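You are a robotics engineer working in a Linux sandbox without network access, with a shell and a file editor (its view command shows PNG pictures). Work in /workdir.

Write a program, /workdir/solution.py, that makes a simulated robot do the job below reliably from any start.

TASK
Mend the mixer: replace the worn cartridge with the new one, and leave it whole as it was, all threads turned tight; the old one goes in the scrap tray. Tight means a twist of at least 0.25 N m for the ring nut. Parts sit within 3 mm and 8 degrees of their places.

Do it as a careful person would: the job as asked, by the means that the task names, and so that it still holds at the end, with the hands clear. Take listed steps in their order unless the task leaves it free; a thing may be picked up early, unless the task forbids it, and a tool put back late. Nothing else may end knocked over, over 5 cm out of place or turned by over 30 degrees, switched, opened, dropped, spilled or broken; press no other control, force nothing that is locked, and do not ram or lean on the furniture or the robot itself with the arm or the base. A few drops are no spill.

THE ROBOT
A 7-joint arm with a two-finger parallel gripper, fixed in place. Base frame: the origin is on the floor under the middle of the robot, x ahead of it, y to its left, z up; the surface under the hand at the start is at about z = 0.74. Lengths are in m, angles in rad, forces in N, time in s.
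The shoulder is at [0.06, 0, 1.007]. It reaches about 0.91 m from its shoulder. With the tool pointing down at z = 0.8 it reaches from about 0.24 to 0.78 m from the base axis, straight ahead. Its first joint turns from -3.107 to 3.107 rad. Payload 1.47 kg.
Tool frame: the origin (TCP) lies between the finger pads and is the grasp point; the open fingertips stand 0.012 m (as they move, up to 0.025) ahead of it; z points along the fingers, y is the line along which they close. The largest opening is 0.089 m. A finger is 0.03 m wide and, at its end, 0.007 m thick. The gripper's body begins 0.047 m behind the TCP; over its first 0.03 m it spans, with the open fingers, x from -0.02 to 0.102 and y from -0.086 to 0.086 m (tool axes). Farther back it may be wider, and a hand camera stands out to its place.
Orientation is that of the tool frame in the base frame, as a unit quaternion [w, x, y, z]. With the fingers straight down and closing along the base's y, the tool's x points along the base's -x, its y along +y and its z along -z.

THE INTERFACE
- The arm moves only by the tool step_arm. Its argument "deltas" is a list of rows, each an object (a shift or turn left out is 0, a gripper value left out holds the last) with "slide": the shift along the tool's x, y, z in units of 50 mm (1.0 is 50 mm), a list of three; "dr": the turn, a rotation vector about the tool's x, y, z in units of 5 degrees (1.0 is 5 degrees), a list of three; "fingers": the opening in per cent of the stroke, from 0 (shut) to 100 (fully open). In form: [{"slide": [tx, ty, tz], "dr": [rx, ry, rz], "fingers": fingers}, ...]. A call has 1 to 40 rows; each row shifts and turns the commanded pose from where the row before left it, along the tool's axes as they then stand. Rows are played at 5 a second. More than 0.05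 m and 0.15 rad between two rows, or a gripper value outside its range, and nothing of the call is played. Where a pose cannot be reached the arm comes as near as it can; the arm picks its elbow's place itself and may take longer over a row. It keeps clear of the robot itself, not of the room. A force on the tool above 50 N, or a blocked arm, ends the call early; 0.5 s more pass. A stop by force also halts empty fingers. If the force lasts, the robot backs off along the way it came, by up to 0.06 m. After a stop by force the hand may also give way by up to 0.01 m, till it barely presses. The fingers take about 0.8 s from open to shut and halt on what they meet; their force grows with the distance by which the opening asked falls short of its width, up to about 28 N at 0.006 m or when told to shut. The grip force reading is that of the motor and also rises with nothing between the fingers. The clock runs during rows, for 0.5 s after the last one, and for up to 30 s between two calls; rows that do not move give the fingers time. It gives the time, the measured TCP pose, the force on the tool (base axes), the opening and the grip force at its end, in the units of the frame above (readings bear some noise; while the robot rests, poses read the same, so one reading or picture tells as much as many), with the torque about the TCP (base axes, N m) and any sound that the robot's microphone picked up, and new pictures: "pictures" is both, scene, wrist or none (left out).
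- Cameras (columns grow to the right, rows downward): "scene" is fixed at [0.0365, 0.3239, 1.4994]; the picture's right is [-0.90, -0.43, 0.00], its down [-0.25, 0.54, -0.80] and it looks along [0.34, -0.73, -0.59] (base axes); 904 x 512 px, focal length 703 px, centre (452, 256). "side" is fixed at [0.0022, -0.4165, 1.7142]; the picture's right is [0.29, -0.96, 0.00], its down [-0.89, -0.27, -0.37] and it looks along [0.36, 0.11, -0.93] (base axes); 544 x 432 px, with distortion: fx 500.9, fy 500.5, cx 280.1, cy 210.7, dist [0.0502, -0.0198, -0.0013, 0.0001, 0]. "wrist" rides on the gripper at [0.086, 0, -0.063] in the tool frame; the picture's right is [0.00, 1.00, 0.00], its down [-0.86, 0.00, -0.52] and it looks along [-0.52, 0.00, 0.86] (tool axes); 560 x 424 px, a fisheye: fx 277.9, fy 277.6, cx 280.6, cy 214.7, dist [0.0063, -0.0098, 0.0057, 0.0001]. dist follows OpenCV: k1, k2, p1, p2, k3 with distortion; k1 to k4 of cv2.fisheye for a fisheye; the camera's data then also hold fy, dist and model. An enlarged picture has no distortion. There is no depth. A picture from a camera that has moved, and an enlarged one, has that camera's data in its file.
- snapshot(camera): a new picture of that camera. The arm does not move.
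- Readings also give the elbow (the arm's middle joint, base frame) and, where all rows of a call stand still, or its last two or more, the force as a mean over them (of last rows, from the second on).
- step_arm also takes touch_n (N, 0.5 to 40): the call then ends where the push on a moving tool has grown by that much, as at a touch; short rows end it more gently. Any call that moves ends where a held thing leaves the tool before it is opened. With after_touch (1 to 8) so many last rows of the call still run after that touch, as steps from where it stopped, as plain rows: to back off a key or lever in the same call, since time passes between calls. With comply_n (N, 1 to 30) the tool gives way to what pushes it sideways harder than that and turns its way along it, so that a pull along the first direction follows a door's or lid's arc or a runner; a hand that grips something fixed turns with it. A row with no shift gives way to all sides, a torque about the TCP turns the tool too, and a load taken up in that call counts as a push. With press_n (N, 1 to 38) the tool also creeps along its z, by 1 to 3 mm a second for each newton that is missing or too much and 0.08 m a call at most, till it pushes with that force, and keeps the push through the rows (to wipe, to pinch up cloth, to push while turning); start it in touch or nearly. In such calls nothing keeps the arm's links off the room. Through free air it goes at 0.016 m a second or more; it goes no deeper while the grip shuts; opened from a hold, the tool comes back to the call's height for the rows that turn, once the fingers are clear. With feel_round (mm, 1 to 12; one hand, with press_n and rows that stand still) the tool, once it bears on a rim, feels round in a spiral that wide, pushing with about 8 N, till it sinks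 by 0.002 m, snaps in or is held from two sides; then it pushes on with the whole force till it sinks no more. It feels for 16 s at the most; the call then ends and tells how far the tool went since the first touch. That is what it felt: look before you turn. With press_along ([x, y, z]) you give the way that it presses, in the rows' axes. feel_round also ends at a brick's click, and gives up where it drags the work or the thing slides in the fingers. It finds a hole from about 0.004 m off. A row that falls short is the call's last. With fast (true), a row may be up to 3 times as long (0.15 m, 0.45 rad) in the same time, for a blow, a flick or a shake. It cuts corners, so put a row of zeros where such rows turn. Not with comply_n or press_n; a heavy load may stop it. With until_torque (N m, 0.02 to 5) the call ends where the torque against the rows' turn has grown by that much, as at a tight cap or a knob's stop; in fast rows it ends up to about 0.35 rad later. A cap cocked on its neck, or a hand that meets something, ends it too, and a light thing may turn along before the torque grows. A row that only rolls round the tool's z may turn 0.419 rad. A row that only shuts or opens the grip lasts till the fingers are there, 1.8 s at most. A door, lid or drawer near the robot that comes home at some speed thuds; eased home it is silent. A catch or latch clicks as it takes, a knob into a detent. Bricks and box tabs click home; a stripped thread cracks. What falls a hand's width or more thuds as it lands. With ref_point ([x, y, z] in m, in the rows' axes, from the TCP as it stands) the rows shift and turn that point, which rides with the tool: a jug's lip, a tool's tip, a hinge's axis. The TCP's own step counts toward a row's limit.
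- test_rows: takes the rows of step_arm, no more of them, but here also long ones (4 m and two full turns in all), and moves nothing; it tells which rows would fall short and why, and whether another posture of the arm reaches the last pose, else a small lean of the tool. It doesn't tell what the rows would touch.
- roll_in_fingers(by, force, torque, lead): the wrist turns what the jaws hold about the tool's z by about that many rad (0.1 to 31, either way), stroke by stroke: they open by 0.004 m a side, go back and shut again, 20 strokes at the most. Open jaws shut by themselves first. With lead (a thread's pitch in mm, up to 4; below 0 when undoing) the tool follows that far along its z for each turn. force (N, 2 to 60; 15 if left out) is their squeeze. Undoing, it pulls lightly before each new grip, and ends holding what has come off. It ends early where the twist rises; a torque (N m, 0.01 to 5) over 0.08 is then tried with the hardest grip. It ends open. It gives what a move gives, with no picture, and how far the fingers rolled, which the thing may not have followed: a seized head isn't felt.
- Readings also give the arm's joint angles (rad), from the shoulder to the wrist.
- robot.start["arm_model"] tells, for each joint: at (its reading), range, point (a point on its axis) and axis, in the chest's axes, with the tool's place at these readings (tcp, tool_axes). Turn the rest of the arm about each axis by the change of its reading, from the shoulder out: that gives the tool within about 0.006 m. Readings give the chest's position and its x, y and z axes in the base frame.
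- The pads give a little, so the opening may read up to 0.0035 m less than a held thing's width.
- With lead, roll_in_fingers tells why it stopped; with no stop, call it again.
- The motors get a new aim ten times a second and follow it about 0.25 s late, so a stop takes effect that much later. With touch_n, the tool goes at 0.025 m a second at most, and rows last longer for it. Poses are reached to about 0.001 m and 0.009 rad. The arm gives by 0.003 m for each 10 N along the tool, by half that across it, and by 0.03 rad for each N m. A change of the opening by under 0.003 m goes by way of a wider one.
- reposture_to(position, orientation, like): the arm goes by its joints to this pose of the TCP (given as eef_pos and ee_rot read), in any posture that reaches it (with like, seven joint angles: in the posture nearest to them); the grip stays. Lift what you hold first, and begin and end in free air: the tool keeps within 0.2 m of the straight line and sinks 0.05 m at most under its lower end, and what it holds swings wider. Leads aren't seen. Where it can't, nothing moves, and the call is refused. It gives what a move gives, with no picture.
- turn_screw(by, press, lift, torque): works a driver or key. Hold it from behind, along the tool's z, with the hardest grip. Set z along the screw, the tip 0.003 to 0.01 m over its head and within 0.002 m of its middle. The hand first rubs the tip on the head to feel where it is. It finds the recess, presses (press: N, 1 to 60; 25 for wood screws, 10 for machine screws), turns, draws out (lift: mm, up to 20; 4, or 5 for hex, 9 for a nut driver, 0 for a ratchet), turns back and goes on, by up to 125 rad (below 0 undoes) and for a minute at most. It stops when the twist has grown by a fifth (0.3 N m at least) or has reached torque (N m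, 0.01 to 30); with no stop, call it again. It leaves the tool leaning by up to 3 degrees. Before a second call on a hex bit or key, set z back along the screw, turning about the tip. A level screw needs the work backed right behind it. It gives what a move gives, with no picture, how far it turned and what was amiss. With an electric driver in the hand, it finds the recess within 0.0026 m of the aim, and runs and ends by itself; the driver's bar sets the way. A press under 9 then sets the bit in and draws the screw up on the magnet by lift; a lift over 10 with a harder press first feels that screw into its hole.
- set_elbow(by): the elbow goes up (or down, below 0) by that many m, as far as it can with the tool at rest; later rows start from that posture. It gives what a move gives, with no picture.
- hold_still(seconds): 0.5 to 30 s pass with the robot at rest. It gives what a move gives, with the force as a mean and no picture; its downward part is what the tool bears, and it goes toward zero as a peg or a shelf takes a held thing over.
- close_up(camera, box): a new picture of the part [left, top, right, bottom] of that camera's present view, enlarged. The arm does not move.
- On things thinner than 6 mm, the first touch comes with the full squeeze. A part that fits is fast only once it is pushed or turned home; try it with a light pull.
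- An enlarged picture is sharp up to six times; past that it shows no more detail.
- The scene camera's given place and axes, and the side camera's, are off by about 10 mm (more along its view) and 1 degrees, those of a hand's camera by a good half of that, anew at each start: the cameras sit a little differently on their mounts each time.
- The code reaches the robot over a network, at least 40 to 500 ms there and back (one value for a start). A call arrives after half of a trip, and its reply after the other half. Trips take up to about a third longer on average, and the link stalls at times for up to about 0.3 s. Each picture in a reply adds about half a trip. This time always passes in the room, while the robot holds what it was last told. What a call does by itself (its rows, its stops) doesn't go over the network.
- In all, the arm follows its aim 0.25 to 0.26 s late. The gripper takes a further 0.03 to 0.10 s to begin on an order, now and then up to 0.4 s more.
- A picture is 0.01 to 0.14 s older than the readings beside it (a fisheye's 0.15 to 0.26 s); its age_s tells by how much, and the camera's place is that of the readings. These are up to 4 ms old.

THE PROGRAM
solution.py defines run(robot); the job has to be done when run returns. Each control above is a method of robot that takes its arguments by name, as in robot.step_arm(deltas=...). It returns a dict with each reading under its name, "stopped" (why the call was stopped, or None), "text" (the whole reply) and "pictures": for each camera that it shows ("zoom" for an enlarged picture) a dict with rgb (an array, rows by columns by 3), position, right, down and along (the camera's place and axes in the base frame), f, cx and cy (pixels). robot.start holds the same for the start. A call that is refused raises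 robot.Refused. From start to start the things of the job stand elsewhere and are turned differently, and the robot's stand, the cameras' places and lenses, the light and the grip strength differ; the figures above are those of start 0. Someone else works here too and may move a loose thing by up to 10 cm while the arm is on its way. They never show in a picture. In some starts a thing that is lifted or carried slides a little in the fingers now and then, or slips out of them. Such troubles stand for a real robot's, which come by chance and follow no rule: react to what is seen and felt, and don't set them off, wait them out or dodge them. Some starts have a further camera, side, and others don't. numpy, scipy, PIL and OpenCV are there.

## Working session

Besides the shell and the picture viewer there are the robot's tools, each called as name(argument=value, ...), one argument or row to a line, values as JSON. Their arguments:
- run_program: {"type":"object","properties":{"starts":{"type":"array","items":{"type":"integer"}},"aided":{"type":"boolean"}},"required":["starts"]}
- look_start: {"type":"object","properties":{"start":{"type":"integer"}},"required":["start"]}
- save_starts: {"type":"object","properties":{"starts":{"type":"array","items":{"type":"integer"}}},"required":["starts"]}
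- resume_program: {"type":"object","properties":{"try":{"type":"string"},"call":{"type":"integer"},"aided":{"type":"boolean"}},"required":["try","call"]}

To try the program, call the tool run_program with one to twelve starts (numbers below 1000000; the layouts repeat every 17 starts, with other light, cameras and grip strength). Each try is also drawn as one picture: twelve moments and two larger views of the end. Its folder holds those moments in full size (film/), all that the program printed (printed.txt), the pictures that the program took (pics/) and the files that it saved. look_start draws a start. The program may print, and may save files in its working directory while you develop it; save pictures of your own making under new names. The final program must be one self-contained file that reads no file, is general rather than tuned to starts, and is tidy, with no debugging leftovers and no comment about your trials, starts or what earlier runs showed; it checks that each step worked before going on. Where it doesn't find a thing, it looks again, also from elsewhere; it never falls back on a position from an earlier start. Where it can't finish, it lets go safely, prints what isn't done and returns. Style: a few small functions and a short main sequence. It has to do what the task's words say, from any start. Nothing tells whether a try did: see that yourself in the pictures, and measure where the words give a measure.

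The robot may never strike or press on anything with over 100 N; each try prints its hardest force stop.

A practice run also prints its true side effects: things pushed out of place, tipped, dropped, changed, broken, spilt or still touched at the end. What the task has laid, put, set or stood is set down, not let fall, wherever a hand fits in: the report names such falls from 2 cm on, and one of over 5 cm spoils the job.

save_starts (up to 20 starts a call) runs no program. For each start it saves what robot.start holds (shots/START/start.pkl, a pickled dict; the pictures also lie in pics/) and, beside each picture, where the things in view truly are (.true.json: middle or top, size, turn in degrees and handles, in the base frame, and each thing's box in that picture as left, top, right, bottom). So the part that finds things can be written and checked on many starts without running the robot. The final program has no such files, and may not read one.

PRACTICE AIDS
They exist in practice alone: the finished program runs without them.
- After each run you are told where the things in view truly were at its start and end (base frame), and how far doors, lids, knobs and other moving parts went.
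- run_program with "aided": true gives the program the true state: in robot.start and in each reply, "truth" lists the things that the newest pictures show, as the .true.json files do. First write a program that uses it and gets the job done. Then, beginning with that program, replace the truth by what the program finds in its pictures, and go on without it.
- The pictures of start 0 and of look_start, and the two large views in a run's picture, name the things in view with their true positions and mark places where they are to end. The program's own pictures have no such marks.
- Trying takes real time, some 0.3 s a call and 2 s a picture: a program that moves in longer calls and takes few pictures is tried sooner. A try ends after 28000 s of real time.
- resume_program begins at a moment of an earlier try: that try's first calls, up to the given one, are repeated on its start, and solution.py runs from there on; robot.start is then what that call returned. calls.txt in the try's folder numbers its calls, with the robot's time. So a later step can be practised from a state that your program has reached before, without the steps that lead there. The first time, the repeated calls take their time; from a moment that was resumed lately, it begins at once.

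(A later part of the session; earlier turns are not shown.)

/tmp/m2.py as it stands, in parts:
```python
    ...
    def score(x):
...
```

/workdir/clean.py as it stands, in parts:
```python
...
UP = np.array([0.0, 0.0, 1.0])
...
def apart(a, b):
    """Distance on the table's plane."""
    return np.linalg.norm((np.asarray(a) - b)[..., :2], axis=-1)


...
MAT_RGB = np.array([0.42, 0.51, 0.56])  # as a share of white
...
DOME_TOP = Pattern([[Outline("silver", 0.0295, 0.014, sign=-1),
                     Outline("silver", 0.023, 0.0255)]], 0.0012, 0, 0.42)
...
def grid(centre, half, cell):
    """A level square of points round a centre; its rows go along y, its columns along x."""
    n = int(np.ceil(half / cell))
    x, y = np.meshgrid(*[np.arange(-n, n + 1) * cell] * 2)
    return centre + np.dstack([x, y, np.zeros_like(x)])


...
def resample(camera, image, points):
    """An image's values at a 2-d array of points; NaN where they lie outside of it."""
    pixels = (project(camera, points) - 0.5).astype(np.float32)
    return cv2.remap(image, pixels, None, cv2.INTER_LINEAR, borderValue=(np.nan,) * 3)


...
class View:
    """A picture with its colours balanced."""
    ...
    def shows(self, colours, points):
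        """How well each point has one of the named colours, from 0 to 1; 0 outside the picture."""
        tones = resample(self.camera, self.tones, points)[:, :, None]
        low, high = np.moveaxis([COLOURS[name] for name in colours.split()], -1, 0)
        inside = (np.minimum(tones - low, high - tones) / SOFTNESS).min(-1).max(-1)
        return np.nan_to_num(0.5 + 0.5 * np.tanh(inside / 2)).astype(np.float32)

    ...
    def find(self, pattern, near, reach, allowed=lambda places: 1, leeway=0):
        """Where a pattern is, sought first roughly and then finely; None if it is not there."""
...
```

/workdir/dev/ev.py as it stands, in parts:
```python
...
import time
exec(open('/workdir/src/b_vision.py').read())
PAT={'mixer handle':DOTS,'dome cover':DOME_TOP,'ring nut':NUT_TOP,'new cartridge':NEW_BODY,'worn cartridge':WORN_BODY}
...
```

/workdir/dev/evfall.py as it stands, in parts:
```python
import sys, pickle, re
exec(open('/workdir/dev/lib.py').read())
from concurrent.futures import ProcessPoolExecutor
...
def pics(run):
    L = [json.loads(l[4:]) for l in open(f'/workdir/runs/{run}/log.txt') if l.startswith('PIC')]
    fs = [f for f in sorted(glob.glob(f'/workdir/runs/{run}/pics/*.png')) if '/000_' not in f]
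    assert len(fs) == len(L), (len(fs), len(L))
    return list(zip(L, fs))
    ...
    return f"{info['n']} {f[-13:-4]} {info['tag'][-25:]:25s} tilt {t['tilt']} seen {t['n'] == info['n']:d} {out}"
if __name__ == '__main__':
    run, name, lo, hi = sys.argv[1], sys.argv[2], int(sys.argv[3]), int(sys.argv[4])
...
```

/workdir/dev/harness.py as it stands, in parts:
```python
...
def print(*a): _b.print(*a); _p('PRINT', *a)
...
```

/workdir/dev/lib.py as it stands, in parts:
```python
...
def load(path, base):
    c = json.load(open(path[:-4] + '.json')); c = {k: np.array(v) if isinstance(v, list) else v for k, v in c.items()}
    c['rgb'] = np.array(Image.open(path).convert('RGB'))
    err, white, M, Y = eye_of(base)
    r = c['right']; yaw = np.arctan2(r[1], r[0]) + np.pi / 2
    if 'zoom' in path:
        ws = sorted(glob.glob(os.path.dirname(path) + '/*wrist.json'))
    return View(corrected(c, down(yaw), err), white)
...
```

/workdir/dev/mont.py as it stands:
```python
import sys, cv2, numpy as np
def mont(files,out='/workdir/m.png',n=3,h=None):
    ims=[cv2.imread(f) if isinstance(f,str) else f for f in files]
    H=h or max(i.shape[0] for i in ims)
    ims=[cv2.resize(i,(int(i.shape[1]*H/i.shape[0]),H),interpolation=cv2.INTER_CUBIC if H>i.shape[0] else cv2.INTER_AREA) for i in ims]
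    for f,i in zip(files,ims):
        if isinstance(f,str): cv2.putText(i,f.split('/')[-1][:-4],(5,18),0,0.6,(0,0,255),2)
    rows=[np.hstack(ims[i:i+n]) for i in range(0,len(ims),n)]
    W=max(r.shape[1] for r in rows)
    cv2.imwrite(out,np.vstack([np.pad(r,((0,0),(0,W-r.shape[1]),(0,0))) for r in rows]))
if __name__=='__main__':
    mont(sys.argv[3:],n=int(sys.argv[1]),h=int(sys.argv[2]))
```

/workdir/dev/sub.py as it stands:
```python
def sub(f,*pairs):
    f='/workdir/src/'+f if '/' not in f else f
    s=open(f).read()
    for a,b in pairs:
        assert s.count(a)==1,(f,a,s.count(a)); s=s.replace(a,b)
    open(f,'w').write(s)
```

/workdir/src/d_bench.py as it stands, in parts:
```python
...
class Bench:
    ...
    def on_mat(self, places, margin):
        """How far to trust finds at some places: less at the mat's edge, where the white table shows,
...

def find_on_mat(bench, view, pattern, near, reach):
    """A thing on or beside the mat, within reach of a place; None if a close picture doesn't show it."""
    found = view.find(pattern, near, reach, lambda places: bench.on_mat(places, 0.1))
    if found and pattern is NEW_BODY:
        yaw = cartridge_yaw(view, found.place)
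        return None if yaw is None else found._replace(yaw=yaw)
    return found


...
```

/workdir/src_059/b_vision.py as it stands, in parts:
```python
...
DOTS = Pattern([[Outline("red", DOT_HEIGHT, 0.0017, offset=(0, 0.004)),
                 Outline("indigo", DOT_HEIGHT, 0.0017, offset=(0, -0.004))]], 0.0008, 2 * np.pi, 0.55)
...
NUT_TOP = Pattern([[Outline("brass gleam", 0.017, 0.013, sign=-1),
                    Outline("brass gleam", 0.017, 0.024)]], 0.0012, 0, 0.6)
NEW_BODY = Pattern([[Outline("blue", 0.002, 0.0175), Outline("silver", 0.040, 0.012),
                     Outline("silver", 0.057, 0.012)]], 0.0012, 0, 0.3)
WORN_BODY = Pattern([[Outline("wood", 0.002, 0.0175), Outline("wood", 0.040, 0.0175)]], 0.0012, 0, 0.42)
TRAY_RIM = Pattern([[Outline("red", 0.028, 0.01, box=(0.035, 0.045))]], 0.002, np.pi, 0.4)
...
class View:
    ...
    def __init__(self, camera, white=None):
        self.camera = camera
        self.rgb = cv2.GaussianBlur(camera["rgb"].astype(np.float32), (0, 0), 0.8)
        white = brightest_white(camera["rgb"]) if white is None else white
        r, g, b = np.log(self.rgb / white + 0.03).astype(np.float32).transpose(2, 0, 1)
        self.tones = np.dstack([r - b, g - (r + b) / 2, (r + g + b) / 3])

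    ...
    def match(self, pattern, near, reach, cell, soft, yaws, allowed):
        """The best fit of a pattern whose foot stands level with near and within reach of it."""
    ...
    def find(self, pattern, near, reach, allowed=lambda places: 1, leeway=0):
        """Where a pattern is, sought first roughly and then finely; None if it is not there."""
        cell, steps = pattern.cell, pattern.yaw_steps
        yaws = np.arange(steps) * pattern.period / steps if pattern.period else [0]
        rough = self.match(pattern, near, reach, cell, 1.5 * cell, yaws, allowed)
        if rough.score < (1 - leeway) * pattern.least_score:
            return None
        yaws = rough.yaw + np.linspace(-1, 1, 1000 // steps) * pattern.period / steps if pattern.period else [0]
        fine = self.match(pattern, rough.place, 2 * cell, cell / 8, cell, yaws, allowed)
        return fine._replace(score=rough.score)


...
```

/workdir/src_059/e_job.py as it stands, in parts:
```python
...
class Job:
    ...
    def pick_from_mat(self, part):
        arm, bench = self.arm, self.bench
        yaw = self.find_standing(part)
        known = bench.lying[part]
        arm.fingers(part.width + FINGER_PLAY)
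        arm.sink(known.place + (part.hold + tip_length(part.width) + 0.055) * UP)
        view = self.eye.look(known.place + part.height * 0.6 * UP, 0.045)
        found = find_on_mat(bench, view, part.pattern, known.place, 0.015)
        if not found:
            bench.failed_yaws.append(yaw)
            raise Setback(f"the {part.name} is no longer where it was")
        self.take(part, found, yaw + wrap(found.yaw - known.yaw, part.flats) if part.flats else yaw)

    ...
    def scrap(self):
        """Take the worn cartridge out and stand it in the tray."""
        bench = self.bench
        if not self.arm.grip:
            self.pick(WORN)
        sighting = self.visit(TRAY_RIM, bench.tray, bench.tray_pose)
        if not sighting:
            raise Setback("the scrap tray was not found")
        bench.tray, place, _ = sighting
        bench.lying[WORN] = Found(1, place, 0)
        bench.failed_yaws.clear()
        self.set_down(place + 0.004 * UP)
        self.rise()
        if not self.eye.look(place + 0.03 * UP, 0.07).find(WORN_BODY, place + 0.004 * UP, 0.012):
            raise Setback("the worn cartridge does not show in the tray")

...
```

run_program(
  starts=[1000,1001,1002,1003,1004,1005,1006,1007,1008,1009,1010,1011],
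)

```text
start 1000: the program ran to its end; ended at 736 s after 427 calls; force stops 0; side effects: none; picture: runs/061_start1000/film.png
truly, at the start (base frame, m): new cartridge middle [0.398, -0.529, 0.777], turned 131.0 degrees; dome cover middle [0.435, -0.415, 0.843], turned -90.0 degrees; mixer handle middle [0.435, -0.451, 0.878], turned -90.0 degrees; scrap top [0.299, -0.346, 0.744], turned 84.0 degrees; carrier handle middle [0.265, -0.177, 0.828], turned -90.0 degrees
truly, at the end (base frame, m): new cartridge middle [0.435, -0.415, 0.84], turned 90.0 degrees; dome cover middle [0.435, -0.415, 0.843], turned 169.0 degrees; mixer handle middle [0.435, -0.451, 0.878], turned -90.0 degrees; worn cartridge middle [0.298, -0.344, 0.781], turned -21.0 degrees; scrap top [0.299, -0.346, 0.744], turned 84.0 degrees; scrap tray middle [0.299, -0.346, 0.754], turned 84.0 degrees; carrier handle middle [0.265, -0.177, 0.828], turned -90.0 degrees; tap leaflet middle [0.741, -0.419, 0.873], turned -92.0 degrees; yellow hood middle [0.435, -0.155, 0.763], turned -90.0 degrees; pink hood middle [0.355, -0.155, 0.763], turned -90.0 degrees; green hood middle [0.52, -0.155, 0.763], turned -90.0 degrees; vent insert middle [0.265, -0.107, 0.749], turned -90.0 degrees
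Setback: the dome is no longer where it was
The mixer is mended.

start 1001: the program ran to its end; ended at 841 s after 448 calls; force stops 0; side effects: none; picture: runs/061_start1001/film.png
truly, at the start (base frame, m): new cartridge middle [0.532, 0.41, 0.777], turned 115.0 degrees; dome cover middle [0.365, 0.485, 0.843], turned 0.0 degrees; mixer handle middle [0.401, 0.485, 0.878], turned 0.0 degrees; scrap top [0.326, 0.332, 0.744], turned 139.0 degrees; scrap tray middle [0.326, 0.332, 0.754], turned 139.0 degrees; carrier handle middle [0.127, 0.315, 0.828], turned 0.0 degrees; tap leaflet middle [0.373, 0.698, 0.873], turned 2.0 degrees; pink hood middle [0.105, 0.405, 0.763], turned 0.0 degrees
truly, at the end (base frame, m): dome cover middle [0.365, 0.485, 0.843], turned 180.0 degrees; mixer handle middle [0.401, 0.485, 0.878], turned 0.0 degrees; worn cartridge middle [0.33, 0.334, 0.781], turned 66.0 degrees; scrap top [0.326, 0.333, 0.744], turned 139.0 degrees; tap leaflet middle [0.373, 0.698, 0.873], turned 2.0 degrees; scrap tray middle [0.326, 0.333, 0.754], turned 139.0 degrees; carrier handle middle [0.127, 0.315, 0.828], turned 0.0 degrees; yellow hood middle [0.105, 0.485, 0.763], turned 0.0 degrees; pink hood middle [0.105, 0.405, 0.763], turned 0.0 degrees; green hood middle [0.105, 0.57, 0.763], turned 0.0 degrees; vent insert middle [0.057, 0.315, 0.749], turned 0.0 degrees
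The mixer is mended.

start 1002: the program ran to its end; ended at 809 s after 454 calls; force stops 0; side effects: none; picture: runs/061_start1002/film.png
truly, at the start (base frame, m): new cartridge middle [0.32, -0.602, 0.777], turned -159.0 degrees; dome cover middle [0.435, -0.465, 0.843], turned -90.0 degrees; mixer handle middle [0.435, -0.501, 0.878], turned -90.0 degrees; scrap top [0.287, -0.435, 0.744], turned 58.0 degrees; carrier handle middle [0.265, -0.227, 0.828], turned -90.0 degrees; pink hood middle [0.355, -0.205, 0.763], turned -90.0 degrees; vent insert middle [0.265, -0.157, 0.749], turned -90.0 degrees; scrap tray middle [0.287, -0.435, 0.754], turned 58.0 degrees; vent insert middle [0.265, -0.091, 0.749], turned -90.0 degrees; yellow hood middle [0.435, -0.205, 0.763], turned -90.0 degrees; green collar middle [0.36, -0.09, 0.749], turned -90.0 degrees; vent insert middle [0.265, -0.025, 0.749], turned -90.0 degrees; green hood middle [0.52, -0.205, 0.763], turned -90.0 degrees
truly, at the end (base frame, m): new cartridge middle [0.435, -0.465, 0.84], turned 90.0 degrees; dome cover middle [0.435, -0.465, 0.843], turned -90.0 degrees; mixer handle middle [0.436, -0.501, 0.878], turned -89.0 degrees; worn cartridge middle [0.284, -0.442, 0.781], turned -67.0 degrees; scrap top [0.287, -0.435, 0.744], turned 58.0 degrees; scrap tray middle [0.287, -0.435, 0.754], turned 58.0 degrees; tap leaflet middle [0.713, -0.464, 0.873], turned -100.0 degrees; carrier handle middle [0.265, -0.227, 0.828], turned -90.0 degrees; yellow hood middle [0.435, -0.205, 0.763], turned -90.0 degrees; pink hood middle [0.355, -0.205, 0.763], turned -90.0 degrees; green hood middle [0.52, -0.205, 0.763], turned -90.0 degrees; vent insert middle [0.265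, -0.157, 0.749], turned -90.0 degrees
The mixer is mended.

start 1003: the program ran to its end; ended at 739 s after 428 calls; force stops 0; side effects: none; picture: runs/061_start1003/film.png
truly, at the start (base frame, m): new cartridge middle [0.248, -0.276, 0.777], turned 17.0 degrees; dome cover middle [0.435, -0.265, 0.843], turned -90.0 degrees; mixer handle middle [0.435, -0.301, 0.878], turned -90.0 degrees; scrap top [0.407, -0.417, 0.744], turned 114.0 degrees
truly, at the end (base frame, m): new cartridge middle [0.435, -0.265, 0.84], turned -90.0 degrees; dome cover middle [0.435, -0.265, 0.843], turned -112.0 degrees; mixer handle middle [0.436, -0.301, 0.878], turned -89.0 degrees; worn cartridge middle [0.398, -0.421, 0.781], turned 22.0 degrees; scrap top [0.407, -0.417, 0.744], turned 114.0 degrees; tap leaflet middle [0.643, -0.272, 0.873], turned -88.0 degrees; scrap tray middle [0.407, -0.417, 0.754], turned 114.0 degrees; carrier handle middle [0.265, -0.027, 0.828], turned -90.0 degrees; yellow hood middle [0.435, -0.005, 0.763], turned -90.0 degrees; pink hood middle [0.355, -0.005, 0.763], turned -90.0 degrees; green hood middle [0.52, -0.005, 0.763], turned -90.0 degrees; vent insert middle [0.265, 0.043, 0.749], turned -90.0 degrees
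The mixer is mended.

start 1004: the program ran to its end; ended at 996 s after 465 calls; force stops 0; side effects: none; picture: runs/061_start1004/film.png
truly, at the start (base frame, m): new cartridge middle [0.659, 0.331, 0.777], turned 148.0 degrees; dome cover middle [0.465, 0.485, 0.843], turned 0.0 degrees; mixer handle middle [0.501, 0.485, 0.878], turned 0.0 degrees; scrap top [0.517, 0.345, 0.744], turned -92.0 degrees; carrier handle middle [0.227, 0.315, 0.828], turned 0.0 degrees; yellow hood middle [0.205, 0.485, 0.763], turned 0.0 degrees; pink hood middle [0.205, 0.405, 0.763], turned 0.0 degrees; green hood middle [0.205, 0.57, 0.763], turned 0.0 degrees; green collar middle [0.09, 0.41, 0.749], turned 0.0 degrees; vent insert middle [0.157, 0.315, 0.749], turned 0.0 degrees; vent insert middle [0.091, 0.315, 0.749], turned 0.0 degrees; pink collar middle [0.005, 0.41, 0.749], turned 0.0 degrees; bottle carrier middle [0.005, 0.532, 0.753], turned 0.0 degrees; vent insert middle [0.025, 0.315, 0.749], turned 0.0 degrees; yellow collar middle [-0.08, 0.41, 0.749], turned 0.0 degrees; bottle teat middle [-0.064, 0.315, 0.758], turned 0.0 degrees
truly, at the end (base frame, m): new cartridge middle [0.466, 0.485, 0.84], turned 180.0 degrees; dome cover middle [0.465, 0.485, 0.843], turned 0.0 degrees; mixer handle middle [0.501, 0.483, 0.878], turned -2.0 degrees; worn cartridge middle [0.513, 0.342, 0.781], turned 45.0 degrees; scrap top [0.517, 0.345, 0.744], turned -92.0 degrees; scrap tray middle [0.517, 0.345, 0.754], turned -92.0 degrees; tap leaflet middle [0.477, 0.745, 0.873], turned 5.0 degrees; carrier handle middle [0.227, 0.315, 0.828], turned 0.0 degrees; yellow hood middle [0.205, 0.485, 0.763], turned 0.0 degrees; pink hood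 middle [0.205, 0.405, 0.763], turned 0.0 degrees; green hood middle [0.205, 0.57, 0.763], turned 0.0 degrees; vent insert middle [0.157, 0.315, 0.749], turned 0.0 degrees
The mixer is mended.

start 1005: the program ran to its end; ended at 716 s after 424 calls; force stops 0; side effects: none; picture: runs/061_start1005/film.png
truly, at the start (base frame, m): new cartridge middle [0.302, -0.25, 0.777], turned 65.0 degrees; dome cover middle [0.435, -0.265, 0.843], turned -90.0 degrees; mixer handle middle [0.435, -0.301, 0.878], turned -90.0 degrees; scrap top [0.323, -0.363, 0.744], turned 12.0 degrees; carrier handle middle [0.265, -0.027, 0.828], turned -90.0 degrees; yellow hood middle [0.435, -0.005, 0.763], turned -90.0 degrees; pink hood middle [0.355, -0.005, 0.763], turned -90.0 degrees; green hood middle [0.52, -0.005, 0.763], turned -90.0 degrees; tap leaflet middle [0.697, -0.307, 0.873], turned -90.0 degrees
truly, at the end (base frame, m): new cartridge middle [0.435, -0.265, 0.84], turned -89.0 degrees; dome cover middle [0.435, -0.265, 0.843], turned -91.0 degrees; mixer handle middle [0.435, -0.301, 0.878], turned -90.0 degrees; worn cartridge middle [0.328, -0.365, 0.781], turned -46.0 degrees; scrap top [0.323, -0.363, 0.744], turned 12.0 degrees; scrap tray middle [0.323, -0.363, 0.754], turned 12.0 degrees; tap leaflet middle [0.697, -0.307, 0.873], turned -90.0 degrees; carrier handle middle [0.265, -0.027, 0.828], turned -90.0 degrees; yellow hood middle [0.435, -0.005, 0.763], turned -90.0 degrees; pink hood middle [0.355, -0.005, 0.763], turned -90.0 degrees; green hood middle [0.52, -0.005, 0.763], turned -90.0 degrees; vent insert middle [0.265, 0.043, 0.749], turned -90.0 degrees
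The mixer is mended.

start 1006: the program ran to its end; ended at 723 s after 437 calls; force stops 0; side effects: none; picture: runs/061_start1006/film.png
truly, at the start (base frame, m): new cartridge middle [0.554, 0.483, 0.777], turned 91.0 degrees; dome cover middle [0.365, 0.585, 0.843], turned 0.0 degrees; mixer handle middle [0.401, 0.585, 0.878], turned 0.0 degrees; scrap top [0.36, 0.434, 0.744], turned -20.0 degrees; scrap tray middle [0.36, 0.434, 0.754], turned -20.0 degrees; carrier handle middle [0.127, 0.415, 0.828], turned 0.0 degrees
truly, at the end (base frame, m): new cartridge middle [0.365, 0.585, 0.84], turned -180.0 degrees; dome cover middle [0.365, 0.585, 0.843], turned -1.0 degrees; mixer handle middle [0.401, 0.585, 0.878], turned 0.0 degrees; worn cartridge middle [0.359, 0.431, 0.781], turned 90.0 degrees; scrap top [0.36, 0.434, 0.744], turned -20.0 degrees; scrap tray middle [0.36, 0.434, 0.754], turned -20.0 degrees; tap leaflet middle [0.385, 0.859, 0.873], turned 1.0 degrees; carrier handle middle [0.127, 0.415, 0.828], turned 0.0 degrees; yellow hood middle [0.105, 0.585, 0.763], turned 0.0 degrees; pink hood middle [0.105, 0.505, 0.763], turned 0.0 degrees; green hood middle [0.105, 0.67, 0.763], turned 0.0 degrees; vent insert middle [0.057, 0.415, 0.749], turned 0.0 degrees
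The mixer is mended.

start 1007: the program ran to its end; ended at 786 s after 437 calls; force stops 0; side effects: none; picture: runs/061_start1007/film.png
truly, at the start (base frame, m): new cartridge middle [0.241, 0.375, 0.777], turned -15.0 degrees; dome cover middle [0.365, 0.485, 0.843], turned 0.0 degrees; mixer handle middle [0.401, 0.485, 0.878], turned 0.0 degrees; scrap top [0.554, 0.442, 0.744], turned -178.0 degrees; carrier handle middle [0.127, 0.315, 0.828], turned 0.0 degrees; pink hood middle [0.105, 0.405, 0.763], turned 0.0 degrees; yellow hood middle [0.105, 0.485, 0.763], turned 0.0 degrees; vent insert middle [0.057, 0.315, 0.749], turned 0.0 degrees; vent insert middle [-0.009, 0.315, 0.749], turned 0.0 degrees; green collar middle [-0.01, 0.41, 0.749], turned 0.0 degrees; green hood middle [0.105, 0.57, 0.763], turned 0.0 degrees; vent insert middle [-0.075, 0.315, 0.749], turned 0.0 degrees; pink collar middle [-0.095, 0.41, 0.749], turned 0.0 degrees
truly, at the end (base frame, m): new cartridge middle [0.365, 0.485, 0.84], turned 0.0 degrees; ring nut middle [0.365, 0.485, 0.837], turned -24.0 degrees; dome cover middle [0.175, 0.42, 0.754], turned -1.0 degrees; mixer handle middle [0.389, 0.343, 0.758], turned -68.0 degrees; worn cartridge middle [0.544, 0.431, 0.781], turned 97.0 degrees; scrap top [0.554, 0.442, 0.744], turned -178.0 degrees; tap leaflet middle [0.376, 0.714, 0.873], turned -5.0 degrees; scrap tray middle [0.554, 0.442, 0.754], turned -178.0 degrees; carrier handle middle [0.127, 0.315, 0.828], turned 0.0 degrees; yellow hood middle [0.105, 0.485, 0.763], turned 0.0 degrees; pink hood middle [0.105, 0.405, 0.763], turned 0.0 degrees; green hood middle [0.105, 0.57, 0.763], turned 0.0 degrees; vent insert middle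 [0.057, 0.315, 0.749], turned 0.0 degrees
Setback: the dome is no longer where it was
Setback: the dome is no longer where it was
Setback: the dome is no longer where it was
Setback: the dome is no longer where it was
Setback: the dome is no longer where it was
Setback: the dome is no longer where it was
Not done: put on the dome; put on the handle

start 1008: the program ran to its end; ended at 900 s after 422 calls; force stops 0; side effects: none; picture: runs/061_start1008/film.png
truly, at the start (base frame, m): new cartridge middle [0.424, 0.354, 0.777], turned 7.0 degrees; dome cover middle [0.315, 0.535, 0.843], turned 0.0 degrees; mixer handle middle [0.351, 0.535, 0.878], turned 0.0 degrees; scrap top [0.443, 0.515, 0.744], turned 69.0 degrees; carrier handle middle [0.077, 0.365, 0.828], turned 0.0 degrees; pink hood middle [0.055, 0.455, 0.763], turned 0.0 degrees; yellow hood middle [0.055, 0.535, 0.763], turned 0.0 degrees
truly, at the end (base frame, m): new cartridge middle [0.316, 0.535, 0.84], turned 0.0 degrees; dome cover middle [0.315, 0.535, 0.843], turned 1.0 degrees; mixer handle middle [0.351, 0.535, 0.878], turned 0.0 degrees; worn cartridge middle [0.46, 0.498, 0.781], turned -68.0 degrees; scrap top [0.444, 0.515, 0.744], turned 69.0 degrees; tap leaflet middle [0.313, 0.76, 0.873], turned -6.0 degrees; scrap tray middle [0.444, 0.515, 0.754], turned 69.0 degrees; carrier handle middle [0.077, 0.365, 0.828], turned 0.0 degrees; yellow hood middle [0.055, 0.535, 0.763], turned 0.0 degrees; pink hood middle [0.055, 0.455, 0.763], turned 0.0 degrees; green hood middle [0.055, 0.62, 0.763], turned 0.0 degrees; vent insert middle [0.007, 0.365, 0.749], turned 0.0 degrees
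The mixer is mended.

start 1009: the program ran to its end; ended at 799 s after 416 calls; force stops 0; side effects: none; picture: runs/061_start1009/film.png
truly, at the start (base frame, m): new cartridge middle [0.26, -0.354, 0.777], turned 38.0 degrees; dome cover middle [0.435, -0.415, 0.843], turned -90.0 degrees; mixer handle middle [0.435, -0.451, 0.878], turned -90.0 degrees; scrap top [0.315, -0.572, 0.744], turned -20.0 degrees; carrier handle middle [0.265, -0.177, 0.828], turned -90.0 degrees; yellow hood middle [0.435, -0.155, 0.763], turned -90.0 degrees; pink hood middle [0.355, -0.155, 0.763], turned -90.0 degrees; green hood middle [0.52, -0.155, 0.763], turned -90.0 degrees; tap leaflet middle [0.641, -0.432, 0.873], turned -105.0 degrees; green collar middle [0.36, -0.04, 0.749], turned -90.0 degrees; vent insert middle [0.265, -0.107, 0.749], turned -90.0 degrees
truly, at the end (base frame, m): new cartridge middle [0.435, -0.415, 0.84], turned -90.0 degrees; dome cover middle [0.435, -0.415, 0.843], turned -90.0 degrees; mixer handle middle [0.435, -0.451, 0.878], turned -90.0 degrees; worn cartridge middle [0.311, -0.568, 0.781], turned -90.0 degrees; scrap top [0.315, -0.572, 0.744], turned -20.0 degrees; tap leaflet middle [0.641, -0.432, 0.873], turned -105.0 degrees; scrap tray middle [0.315, -0.572, 0.754], turned -20.0 degrees; carrier handle middle [0.265, -0.177, 0.828], turned -90.0 degrees; yellow hood middle [0.435, -0.155, 0.763], turned -90.0 degrees; pink hood middle [0.355, -0.155, 0.763], turned -90.0 degrees; green hood middle [0.52, -0.155, 0.763], turned -90.0 degrees; vent insert middle [0.265, -0.107, 0.749], turned -90.0 degrees
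The mixer is mended.

start 1010: the program ran to its end; ended at 833 s after 462 calls; force stops 0; side effects: none; picture: runs/061_start1010/film.png
truly, at the start (base frame, m): new cartridge middle [0.3, -0.529, 0.777], turned -108.0 degrees; dome cover middle [0.435, -0.365, 0.843], turned -90.0 degrees; mixer handle middle [0.435, -0.401, 0.878], turned -90.0 degrees; scrap top [0.476, -0.497, 0.744], turned -154.0 degrees; carrier handle middle [0.265, -0.127, 0.828], turned -90.0 degrees
truly, at the end (base frame, m): new cartridge middle [0.435, -0.365, 0.84], turned 90.0 degrees; dome cover middle [0.435, -0.365, 0.843], turned -100.0 degrees; mixer handle middle [0.435, -0.401, 0.878], turned -90.0 degrees; worn cartridge middle [0.487, -0.495, 0.781], turned 0.0 degrees; scrap top [0.476, -0.497, 0.744], turned -154.0 degrees; scrap tray middle [0.476, -0.497, 0.754], turned -154.0 degrees; tap leaflet middle [0.689, -0.37, 0.873], turned -95.0 degrees; carrier handle middle [0.265, -0.127, 0.828], turned -90.0 degrees; yellow hood middle [0.435, -0.105, 0.763], turned -90.0 degrees; pink hood middle [0.355, -0.105, 0.763], turned -90.0 degrees; green hood middle [0.52, -0.105, 0.763], turned -90.0 degrees; vent insert middle [0.265, -0.057, 0.749], turned -90.0 degrees
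Setback: the ring nut slipped out of the fingers
Setback: the handle slipped out of the fingers
The mixer is mended.

start 1011: the program ran to its end; ended at 902 s after 439 calls; force stops 0; side effects: none; picture: runs/061_start1011/film.png
truly, at the start (base frame, m): new cartridge middle [0.365, 0.438, 0.777], turned -15.0 degrees; dome cover middle [0.415, 0.535, 0.843], turned 0.0 degrees; mixer handle middle [0.451, 0.535, 0.878], turned 0.0 degrees; scrap top [0.546, 0.433, 0.744], turned -82.0 degrees; carrier handle middle [0.177, 0.365, 0.828], turned 0.0 degrees; green collar middle [0.04, 0.46, 0.749], turned 0.0 degrees; pink collar middle [-0.045, 0.46, 0.749], turned 0.0 degrees; pink hood middle [0.155, 0.455, 0.763], turned 0.0 degrees; yellow hood middle [0.155, 0.535, 0.763], turned 0.0 degrees; vent insert middle [0.041, 0.365, 0.749], turned 0.0 degrees; vent insert middle [-0.025, 0.365, 0.749], turned 0.0 degrees; bottle carrier middle [-0.045, 0.583, 0.753], turned 0.0 degrees; vent insert middle [0.107, 0.365, 0.749], turned 0.0 degrees; yellow collar middle [-0.13, 0.46, 0.749], turned 0.0 degrees; green hood middle [0.155, 0.62, 0.763], turned 0.0 degrees; bottle teat middle [-0.114, 0.365, 0.758], turned 0.0 degrees
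truly, at the end (base frame, m): new cartridge middle [0.415, 0.535, 0.84], turned -1.0 degrees; dome cover middle [0.415, 0.535, 0.843], turned 167.0 degrees; mixer handle middle [0.451, 0.535, 0.878], turned 1.0 degrees; worn cartridge middle [0.547, 0.431, 0.781], turned 46.0 degrees; scrap top [0.546, 0.433, 0.744], turned -82.0 degrees; scrap tray middle [0.546, 0.433, 0.754], turned -82.0 degrees; tap leaflet middle [0.423, 0.801, 0.873], turned 16.0 degrees; carrier handle middle [0.177, 0.365, 0.828], turned 0.0 degrees; yellow hood middle [0.155, 0.535, 0.763], turned 0.0 degrees; pink hood middle [0.155, 0.455, 0.763], turned 0.0 degrees; green hood middle [0.155, 0.62, 0.763], turned 0.0 degrees; vent insert middle [0.107, 0.365, 0.749], turned 0.0 degrees
The mixer is mended.
```

```bash
cd /workdir; ls runs/061_start1007/pics/*.png | tail -6; python3 dev/mont.py 3 420 $(ls runs/061_start1007/pics/*.png | tail -6)
```

```text
runs/061_start1007/pics/463_zoom.png
runs/061_start1007/pics/466_zoom.png
runs/061_start1007/pics/470_zoom.png
runs/061_start1007/pics/475_zoom.png
runs/061_start1007/pics/478_zoom.png
runs/061_start1007/pics/483_zoom.png
```

View /workdir/m.png

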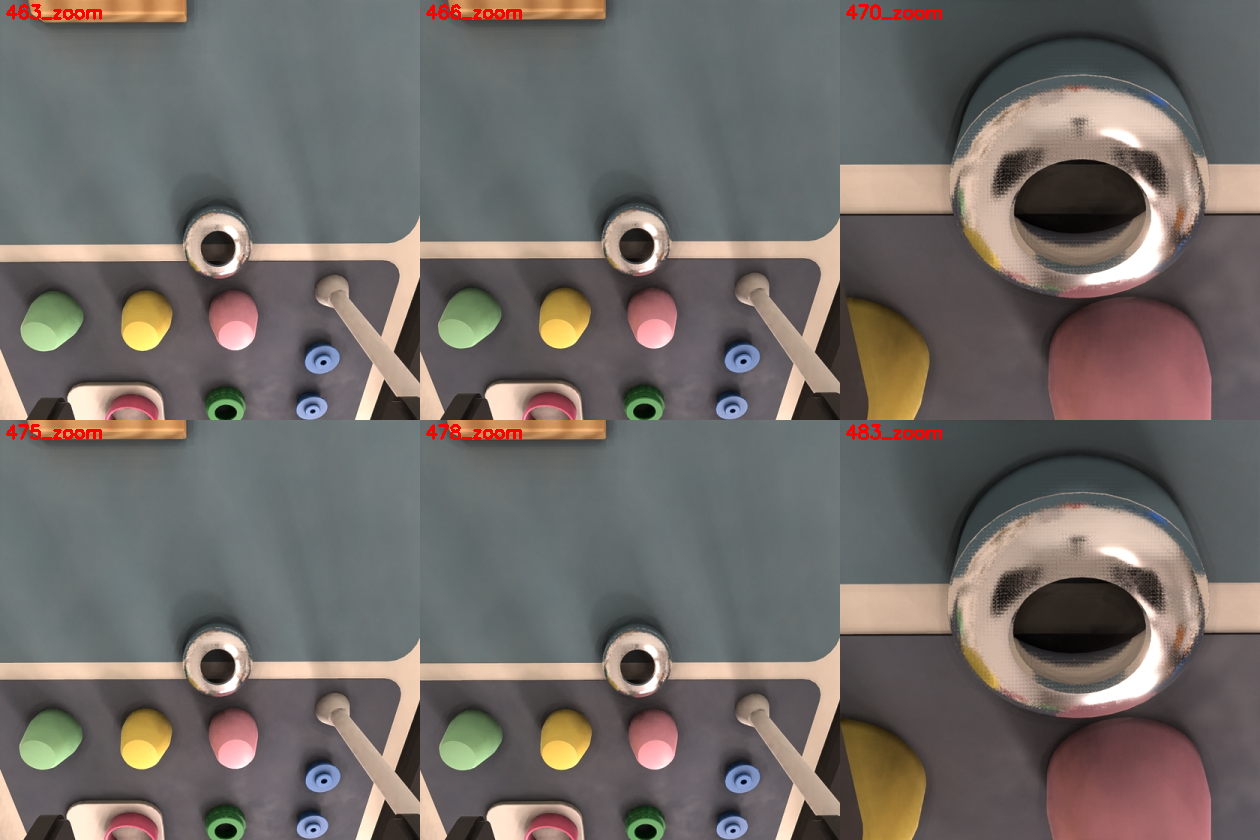

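View /workdir/runs/061_start1001/film.png

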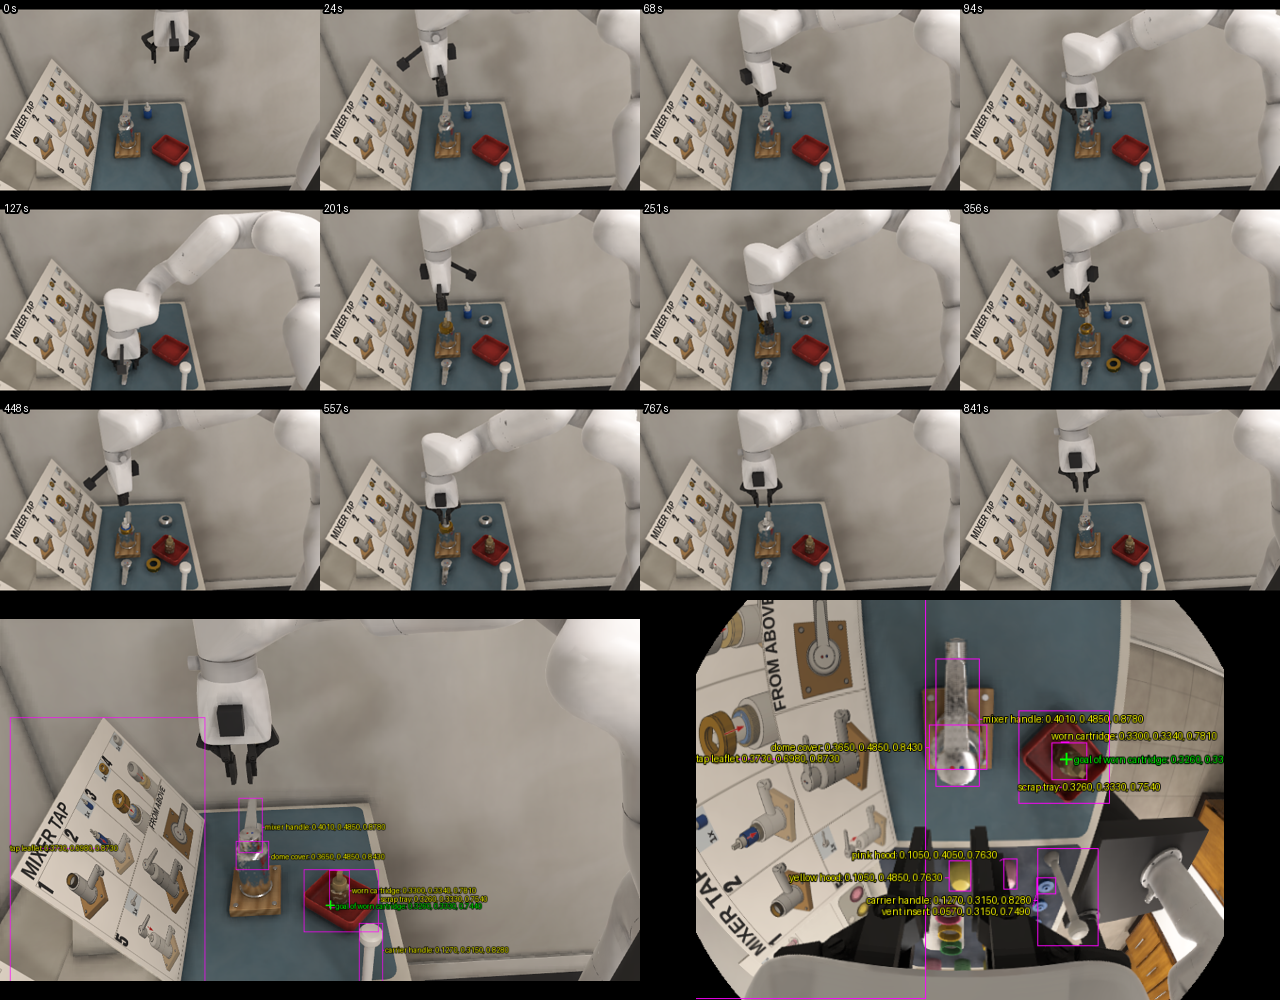

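```bash
cd /workdir; cat > /tmp/t.py <<'EOF'
exec(open('/workdir/dev/lib.py').read())
def cam(p):
    c = json.load(open(p[:-4] + '.json')); c = {k: np.array(v) if isinstance(v, list) else v for k, v in c.items()}
    c['rgb'] = np.array(Image.open(p).convert('RGB')); return c
d='/workdir/runs/061_start1007/pics/'
w=[f for f in sorted(glob.glob(d+'*wrist.png')) if '000_' not in f][0]
v=View(cam(w)); M=np.array([0.365,0.485,0.74]); pts=grid(M,0.15,0.005)
white=np.nanmedian(resample(v.camera,v.rgb,pts)[apart(pts,M)>0.07],0)/MAT_RGB; print(white)
ims=[]
for n in ('478','483'):
    v=View(cam(d+n+'_zoom.png'),white); f=v.find(DOME_TOP,np.array([0.175,0.42,0.74]),0.015,leeway=0.9); print(n,f[:2])
    P=grid(np.array([0.175,0.42,0.74])+0.026*UP,0.04,0.0002)
    ims+= [np.nan_to_num(resample(v.camera,v.rgb,P))[...,::-1].astype(np.uint8), np.dstack([v.shows('silver',P)*255]*3).astype(np.uint8)]
    t=resample(v.camera,v.tones,P); r=apart(P,f.place); ring=t[(r>0.016)&(r<0.024)]; print(np.percentile(ring,[10,50,90],axis=0).T)
cv2.imwrite('/workdir/m.png',np.hstack(ims))
EOF
python3 /tmp/t.py; grep -h "FIND.*dome cover reach 0.015" runs/05[49]*/log.txt runs/060*/log.txt | awk '{print $7}' | sort | tr '\n' ' '; echo; grep -h "FIND.*ring nut reach 0.015" runs/05[49]*/log.txt runs/060*/log.txt | awk '{print $7}' | sort | tr '\n' ' '; echo;  grep -h "FIND.*ring nut reach 0.110" runs/05[49]*/log.txt runs/060*/log.txt | awk '{print $7}' | sort | head -50 | tr '\n' ' '; echo;  grep -h "FIND.*dome cover reach 0.110" runs/05[49]*/log.txt runs/060*/log.txt | awk '{print $7}' | sort | head -20| tr '\n' ' '; echo; grep -h "FIND.*worn cartridge reach 0.012" runs/05[49]*/log.txt runs/060*/log.txt | awk '{print $7}' | sort | tr '\n' ' '; echo;  grep -h "FIND.*scrap reach 0.110" runs/05[49]*/log.txt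 runs/060*/log.txt | awk '{print $6}' | sort | head -20| tr '\n' ' '
```

```text
[209.7089 185.6478 170.146 ]
478 (np.float32(0.67169535), array([0.1837, 0.4152, 0.74  ]))
[[-0.1677  0.0089  0.0456]
 [-0.0196  0.0008  0.0177]
 [-0.1661  0.0183  0.294 ]]
483 (np.float32(0.44121656), array([0.1813, 0.4155, 0.74  ]))
[[-0.1975  0.0177  0.0772]
 [-0.0247 -0.0019  0.0179]
 [-0.7092 -0.0883  0.3086]]
0.48 0.49 0.61 0.61 0.63 0.63 0.63 0.65 0.66 0.66 0.66 0.66 0.66 0.67 0.69 0.69 0.70 0.70 0.70 0.73 0.75 0.77 0.78 0.78 0.79 0.79 0.80 0.80 0.81 0.81 0.81 0.82 0.82 0.84 0.85 none 
0.65 0.77 0.78 0.79 0.82 0.87 0.88 0.89 0.90 0.90 0.91 0.91 0.91 0.91 0.92 0.92 0.92 0.92 0.92 0.93 0.94 0.94 0.94 0.94 0.95 0.95 0.95 0.95 0.95 0.96 0.96 0.96 0.96 0.98 0.98 0.98 0.98 none 
0.61 0.67 0.70 0.78 0.79 0.80 0.81 0.82 0.84 0.86 0.86 0.86 0.87 0.88 0.88 0.89 0.90 0.90 0.90 0.90 0.90 0.91 0.91 0.91 0.92 0.92 0.92 0.92 0.92 0.92 0.93 0.93 0.93 0.93 0.93 0.93 0.93 0.94 0.94 0.94 0.94 0.94 0.94 0.94 0.95 0.95 0.95 0.95 0.95 0.95 
0.62 0.63 0.63 0.63 0.65 0.65 0.67 0.69 0.69 0.70 0.70 0.71 0.73 0.73 0.74 0.75 0.78 0.78 0.79 0.79 
0.48 0.49 0.49 0.49 0.50 0.50 0.50 0.50 0.50 0.51 0.51 0.51 0.51 0.51 0.52 0.52 0.52 0.52 0.52 0.52 0.53 0.53 0.53 0.53 0.53 0.53 0.53 0.53 0.54 0.54 0.54 0.55 0.56 0.57 
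0.66 0.66 0.69 0.70 0.71 0.71 0.73 0.75 0.76 0.77 0.79 0.79 0.79 0.81 0.81 0.82 0.82 0.82 0.84 0.84 
```

View /workdir/m.png

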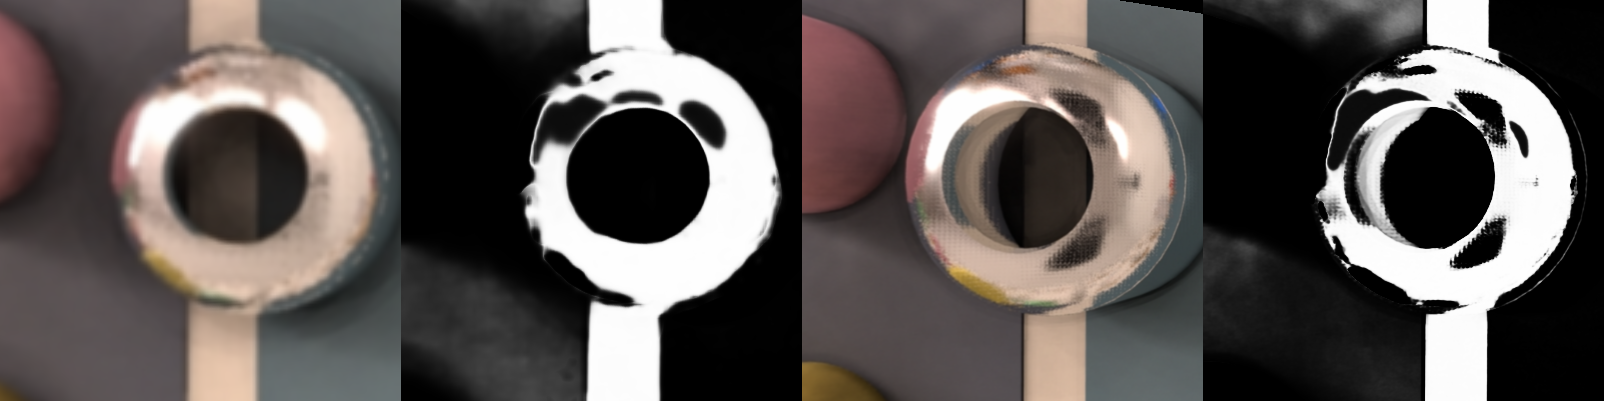

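```bash
cd /workdir; cat > /tmp/e8.py <<'EOF'
exec(open('/workdir/dev/sub.py').read())
sub('b_vision.py',
 ('''        r, g, b = np.log(self.rgb / white + 0.03).astype(np.float32).transpose(2, 0, 1)
''', '''        shares = np.minimum(self.rgb / white, 255 / white.max())  # burnt-out highlights stay white
        r, g, b = np.log(shares + 0.03).astype(np.float32).transpose(2, 0, 1)
'''),
 ('''0.024)]], 0.0012, 0, 0.6)''', '''0.024)]], 0.0012, 0, 0.52)'''),
 ('''        """Where a pattern is, sought first roughly and then finely; None if it is not there."""''',
  '''        """Where a pattern is, sought first roughly and then finely; None if it is not there.
        Leeway is the share by which it may fall short of its least score."""'''))
sub('d_bench.py',
 ('''def find_on_mat(bench, view, pattern, near, reach):''', '''def find_on_mat(bench, view, pattern, near, reach, leeway=0):'''),
 ('''lambda places: bench.on_mat(places, 0.1))''', '''lambda places: bench.on_mat(places, 0.1), leeway)'''))
sub('e_job.py',
 ('''known.place, 0.015)''', '''known.place, 0.015, leeway=0.35)'''),
 ('''place + 0.004 * UP, 0.012):''', '''place + 0.004 * UP, 0.012, leeway=0.25):'''))
EOF
python3 /tmp/e8.py; dev/build.sh; python3 /tmp/t.py | grep -A0 "^4"; cat > dev/evall.py <<'EOF'
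# re-score the close looks of logged runs with the present code
import sys, re
exec(open('/workdir/dev/evfall.py').read().split('PAT =')[0])
P = {'mixer handle': DOTS, 'dome cover': DOME_TOP, 'ring nut': NUT_TOP, 'new cartridge': NEW_BODY, 'scrap': TRAY_RIM, 'worn cartridge': WORN_BODY}
def one(run):
    files = {i['n']: f for i, f in pics(run)}; out = []
    for l in open(f'/workdir/runs/{run}/log.txt'):
        m = re.match(r'FIND (\d+) (.*) reach (0.110|0.015|0.012) (\S+) \[(.*)\]', l)
        if m and m[2] in P:
            p = np.array(m[5].split(), float); f = load(files[int(m[1])], run).find(P[m[2]], p, 0.008, leeway=0.9)
            out.append((m[2], m[3], float(m[4]), float(f.score), apart(f.place, p) * 1000))
    return out
if __name__ == '__main__':
    runs = [os.path.basename(r) for a in sys.argv[1:] for r in sorted(glob.glob(f'/workdir/runs/{a}_*'))]
    with ProcessPoolExecutor(2) as ex: R = sum(ex.map(one, runs), [])
    for k in sorted({r[:2] for r in R}):
        a = np.array([r[2:] for r in R if r[:2] == k]); print(k, len(a), 'old min/med', a[:, 0].min(), np.median(a[:, 0]), 'new %.2f %.2f' % (a[:, 1].min(), np.median(a[:, 1])), 'worst drop %.2f' % (a[:, 0] - a[:, 1]).max(), 'shift max %.1f' % a[:, 2].max())
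EOF
python3 dev/evall.py 059 060
```

```text
1132 clean.py
478 (np.float32(0.80795294), array([0.1838, 0.415 , 0.74  ]))
--
483 (np.float32(0.58629453), array([0.1812, 0.4153, 0.74  ]))concurrent.futures.process._RemoteTraceback: 
"""
Traceback (most recent call last):
  File "/workdir/dev/evall.py", line 11, in one
    out.append((m[2], m[3], float(m[4]), float(f.score), apart(f.place, p) * 1000))
                                               ^^^^^^^
AttributeError: 'NoneType' object has no attribute 'score'
"""

The above exception was the direct cause of the following exception:

Traceback (most recent call last):
  File "/workdir/dev/evall.py", line 15, in <module>
    with ProcessPoolExecutor(2) as ex: R = sum(ex.map(one, runs), [])
                                           ~~~^^^^^^^^^^^^^^^^^^^^^^^
AttributeError: 'NoneType' object has no attribute 'score'
```

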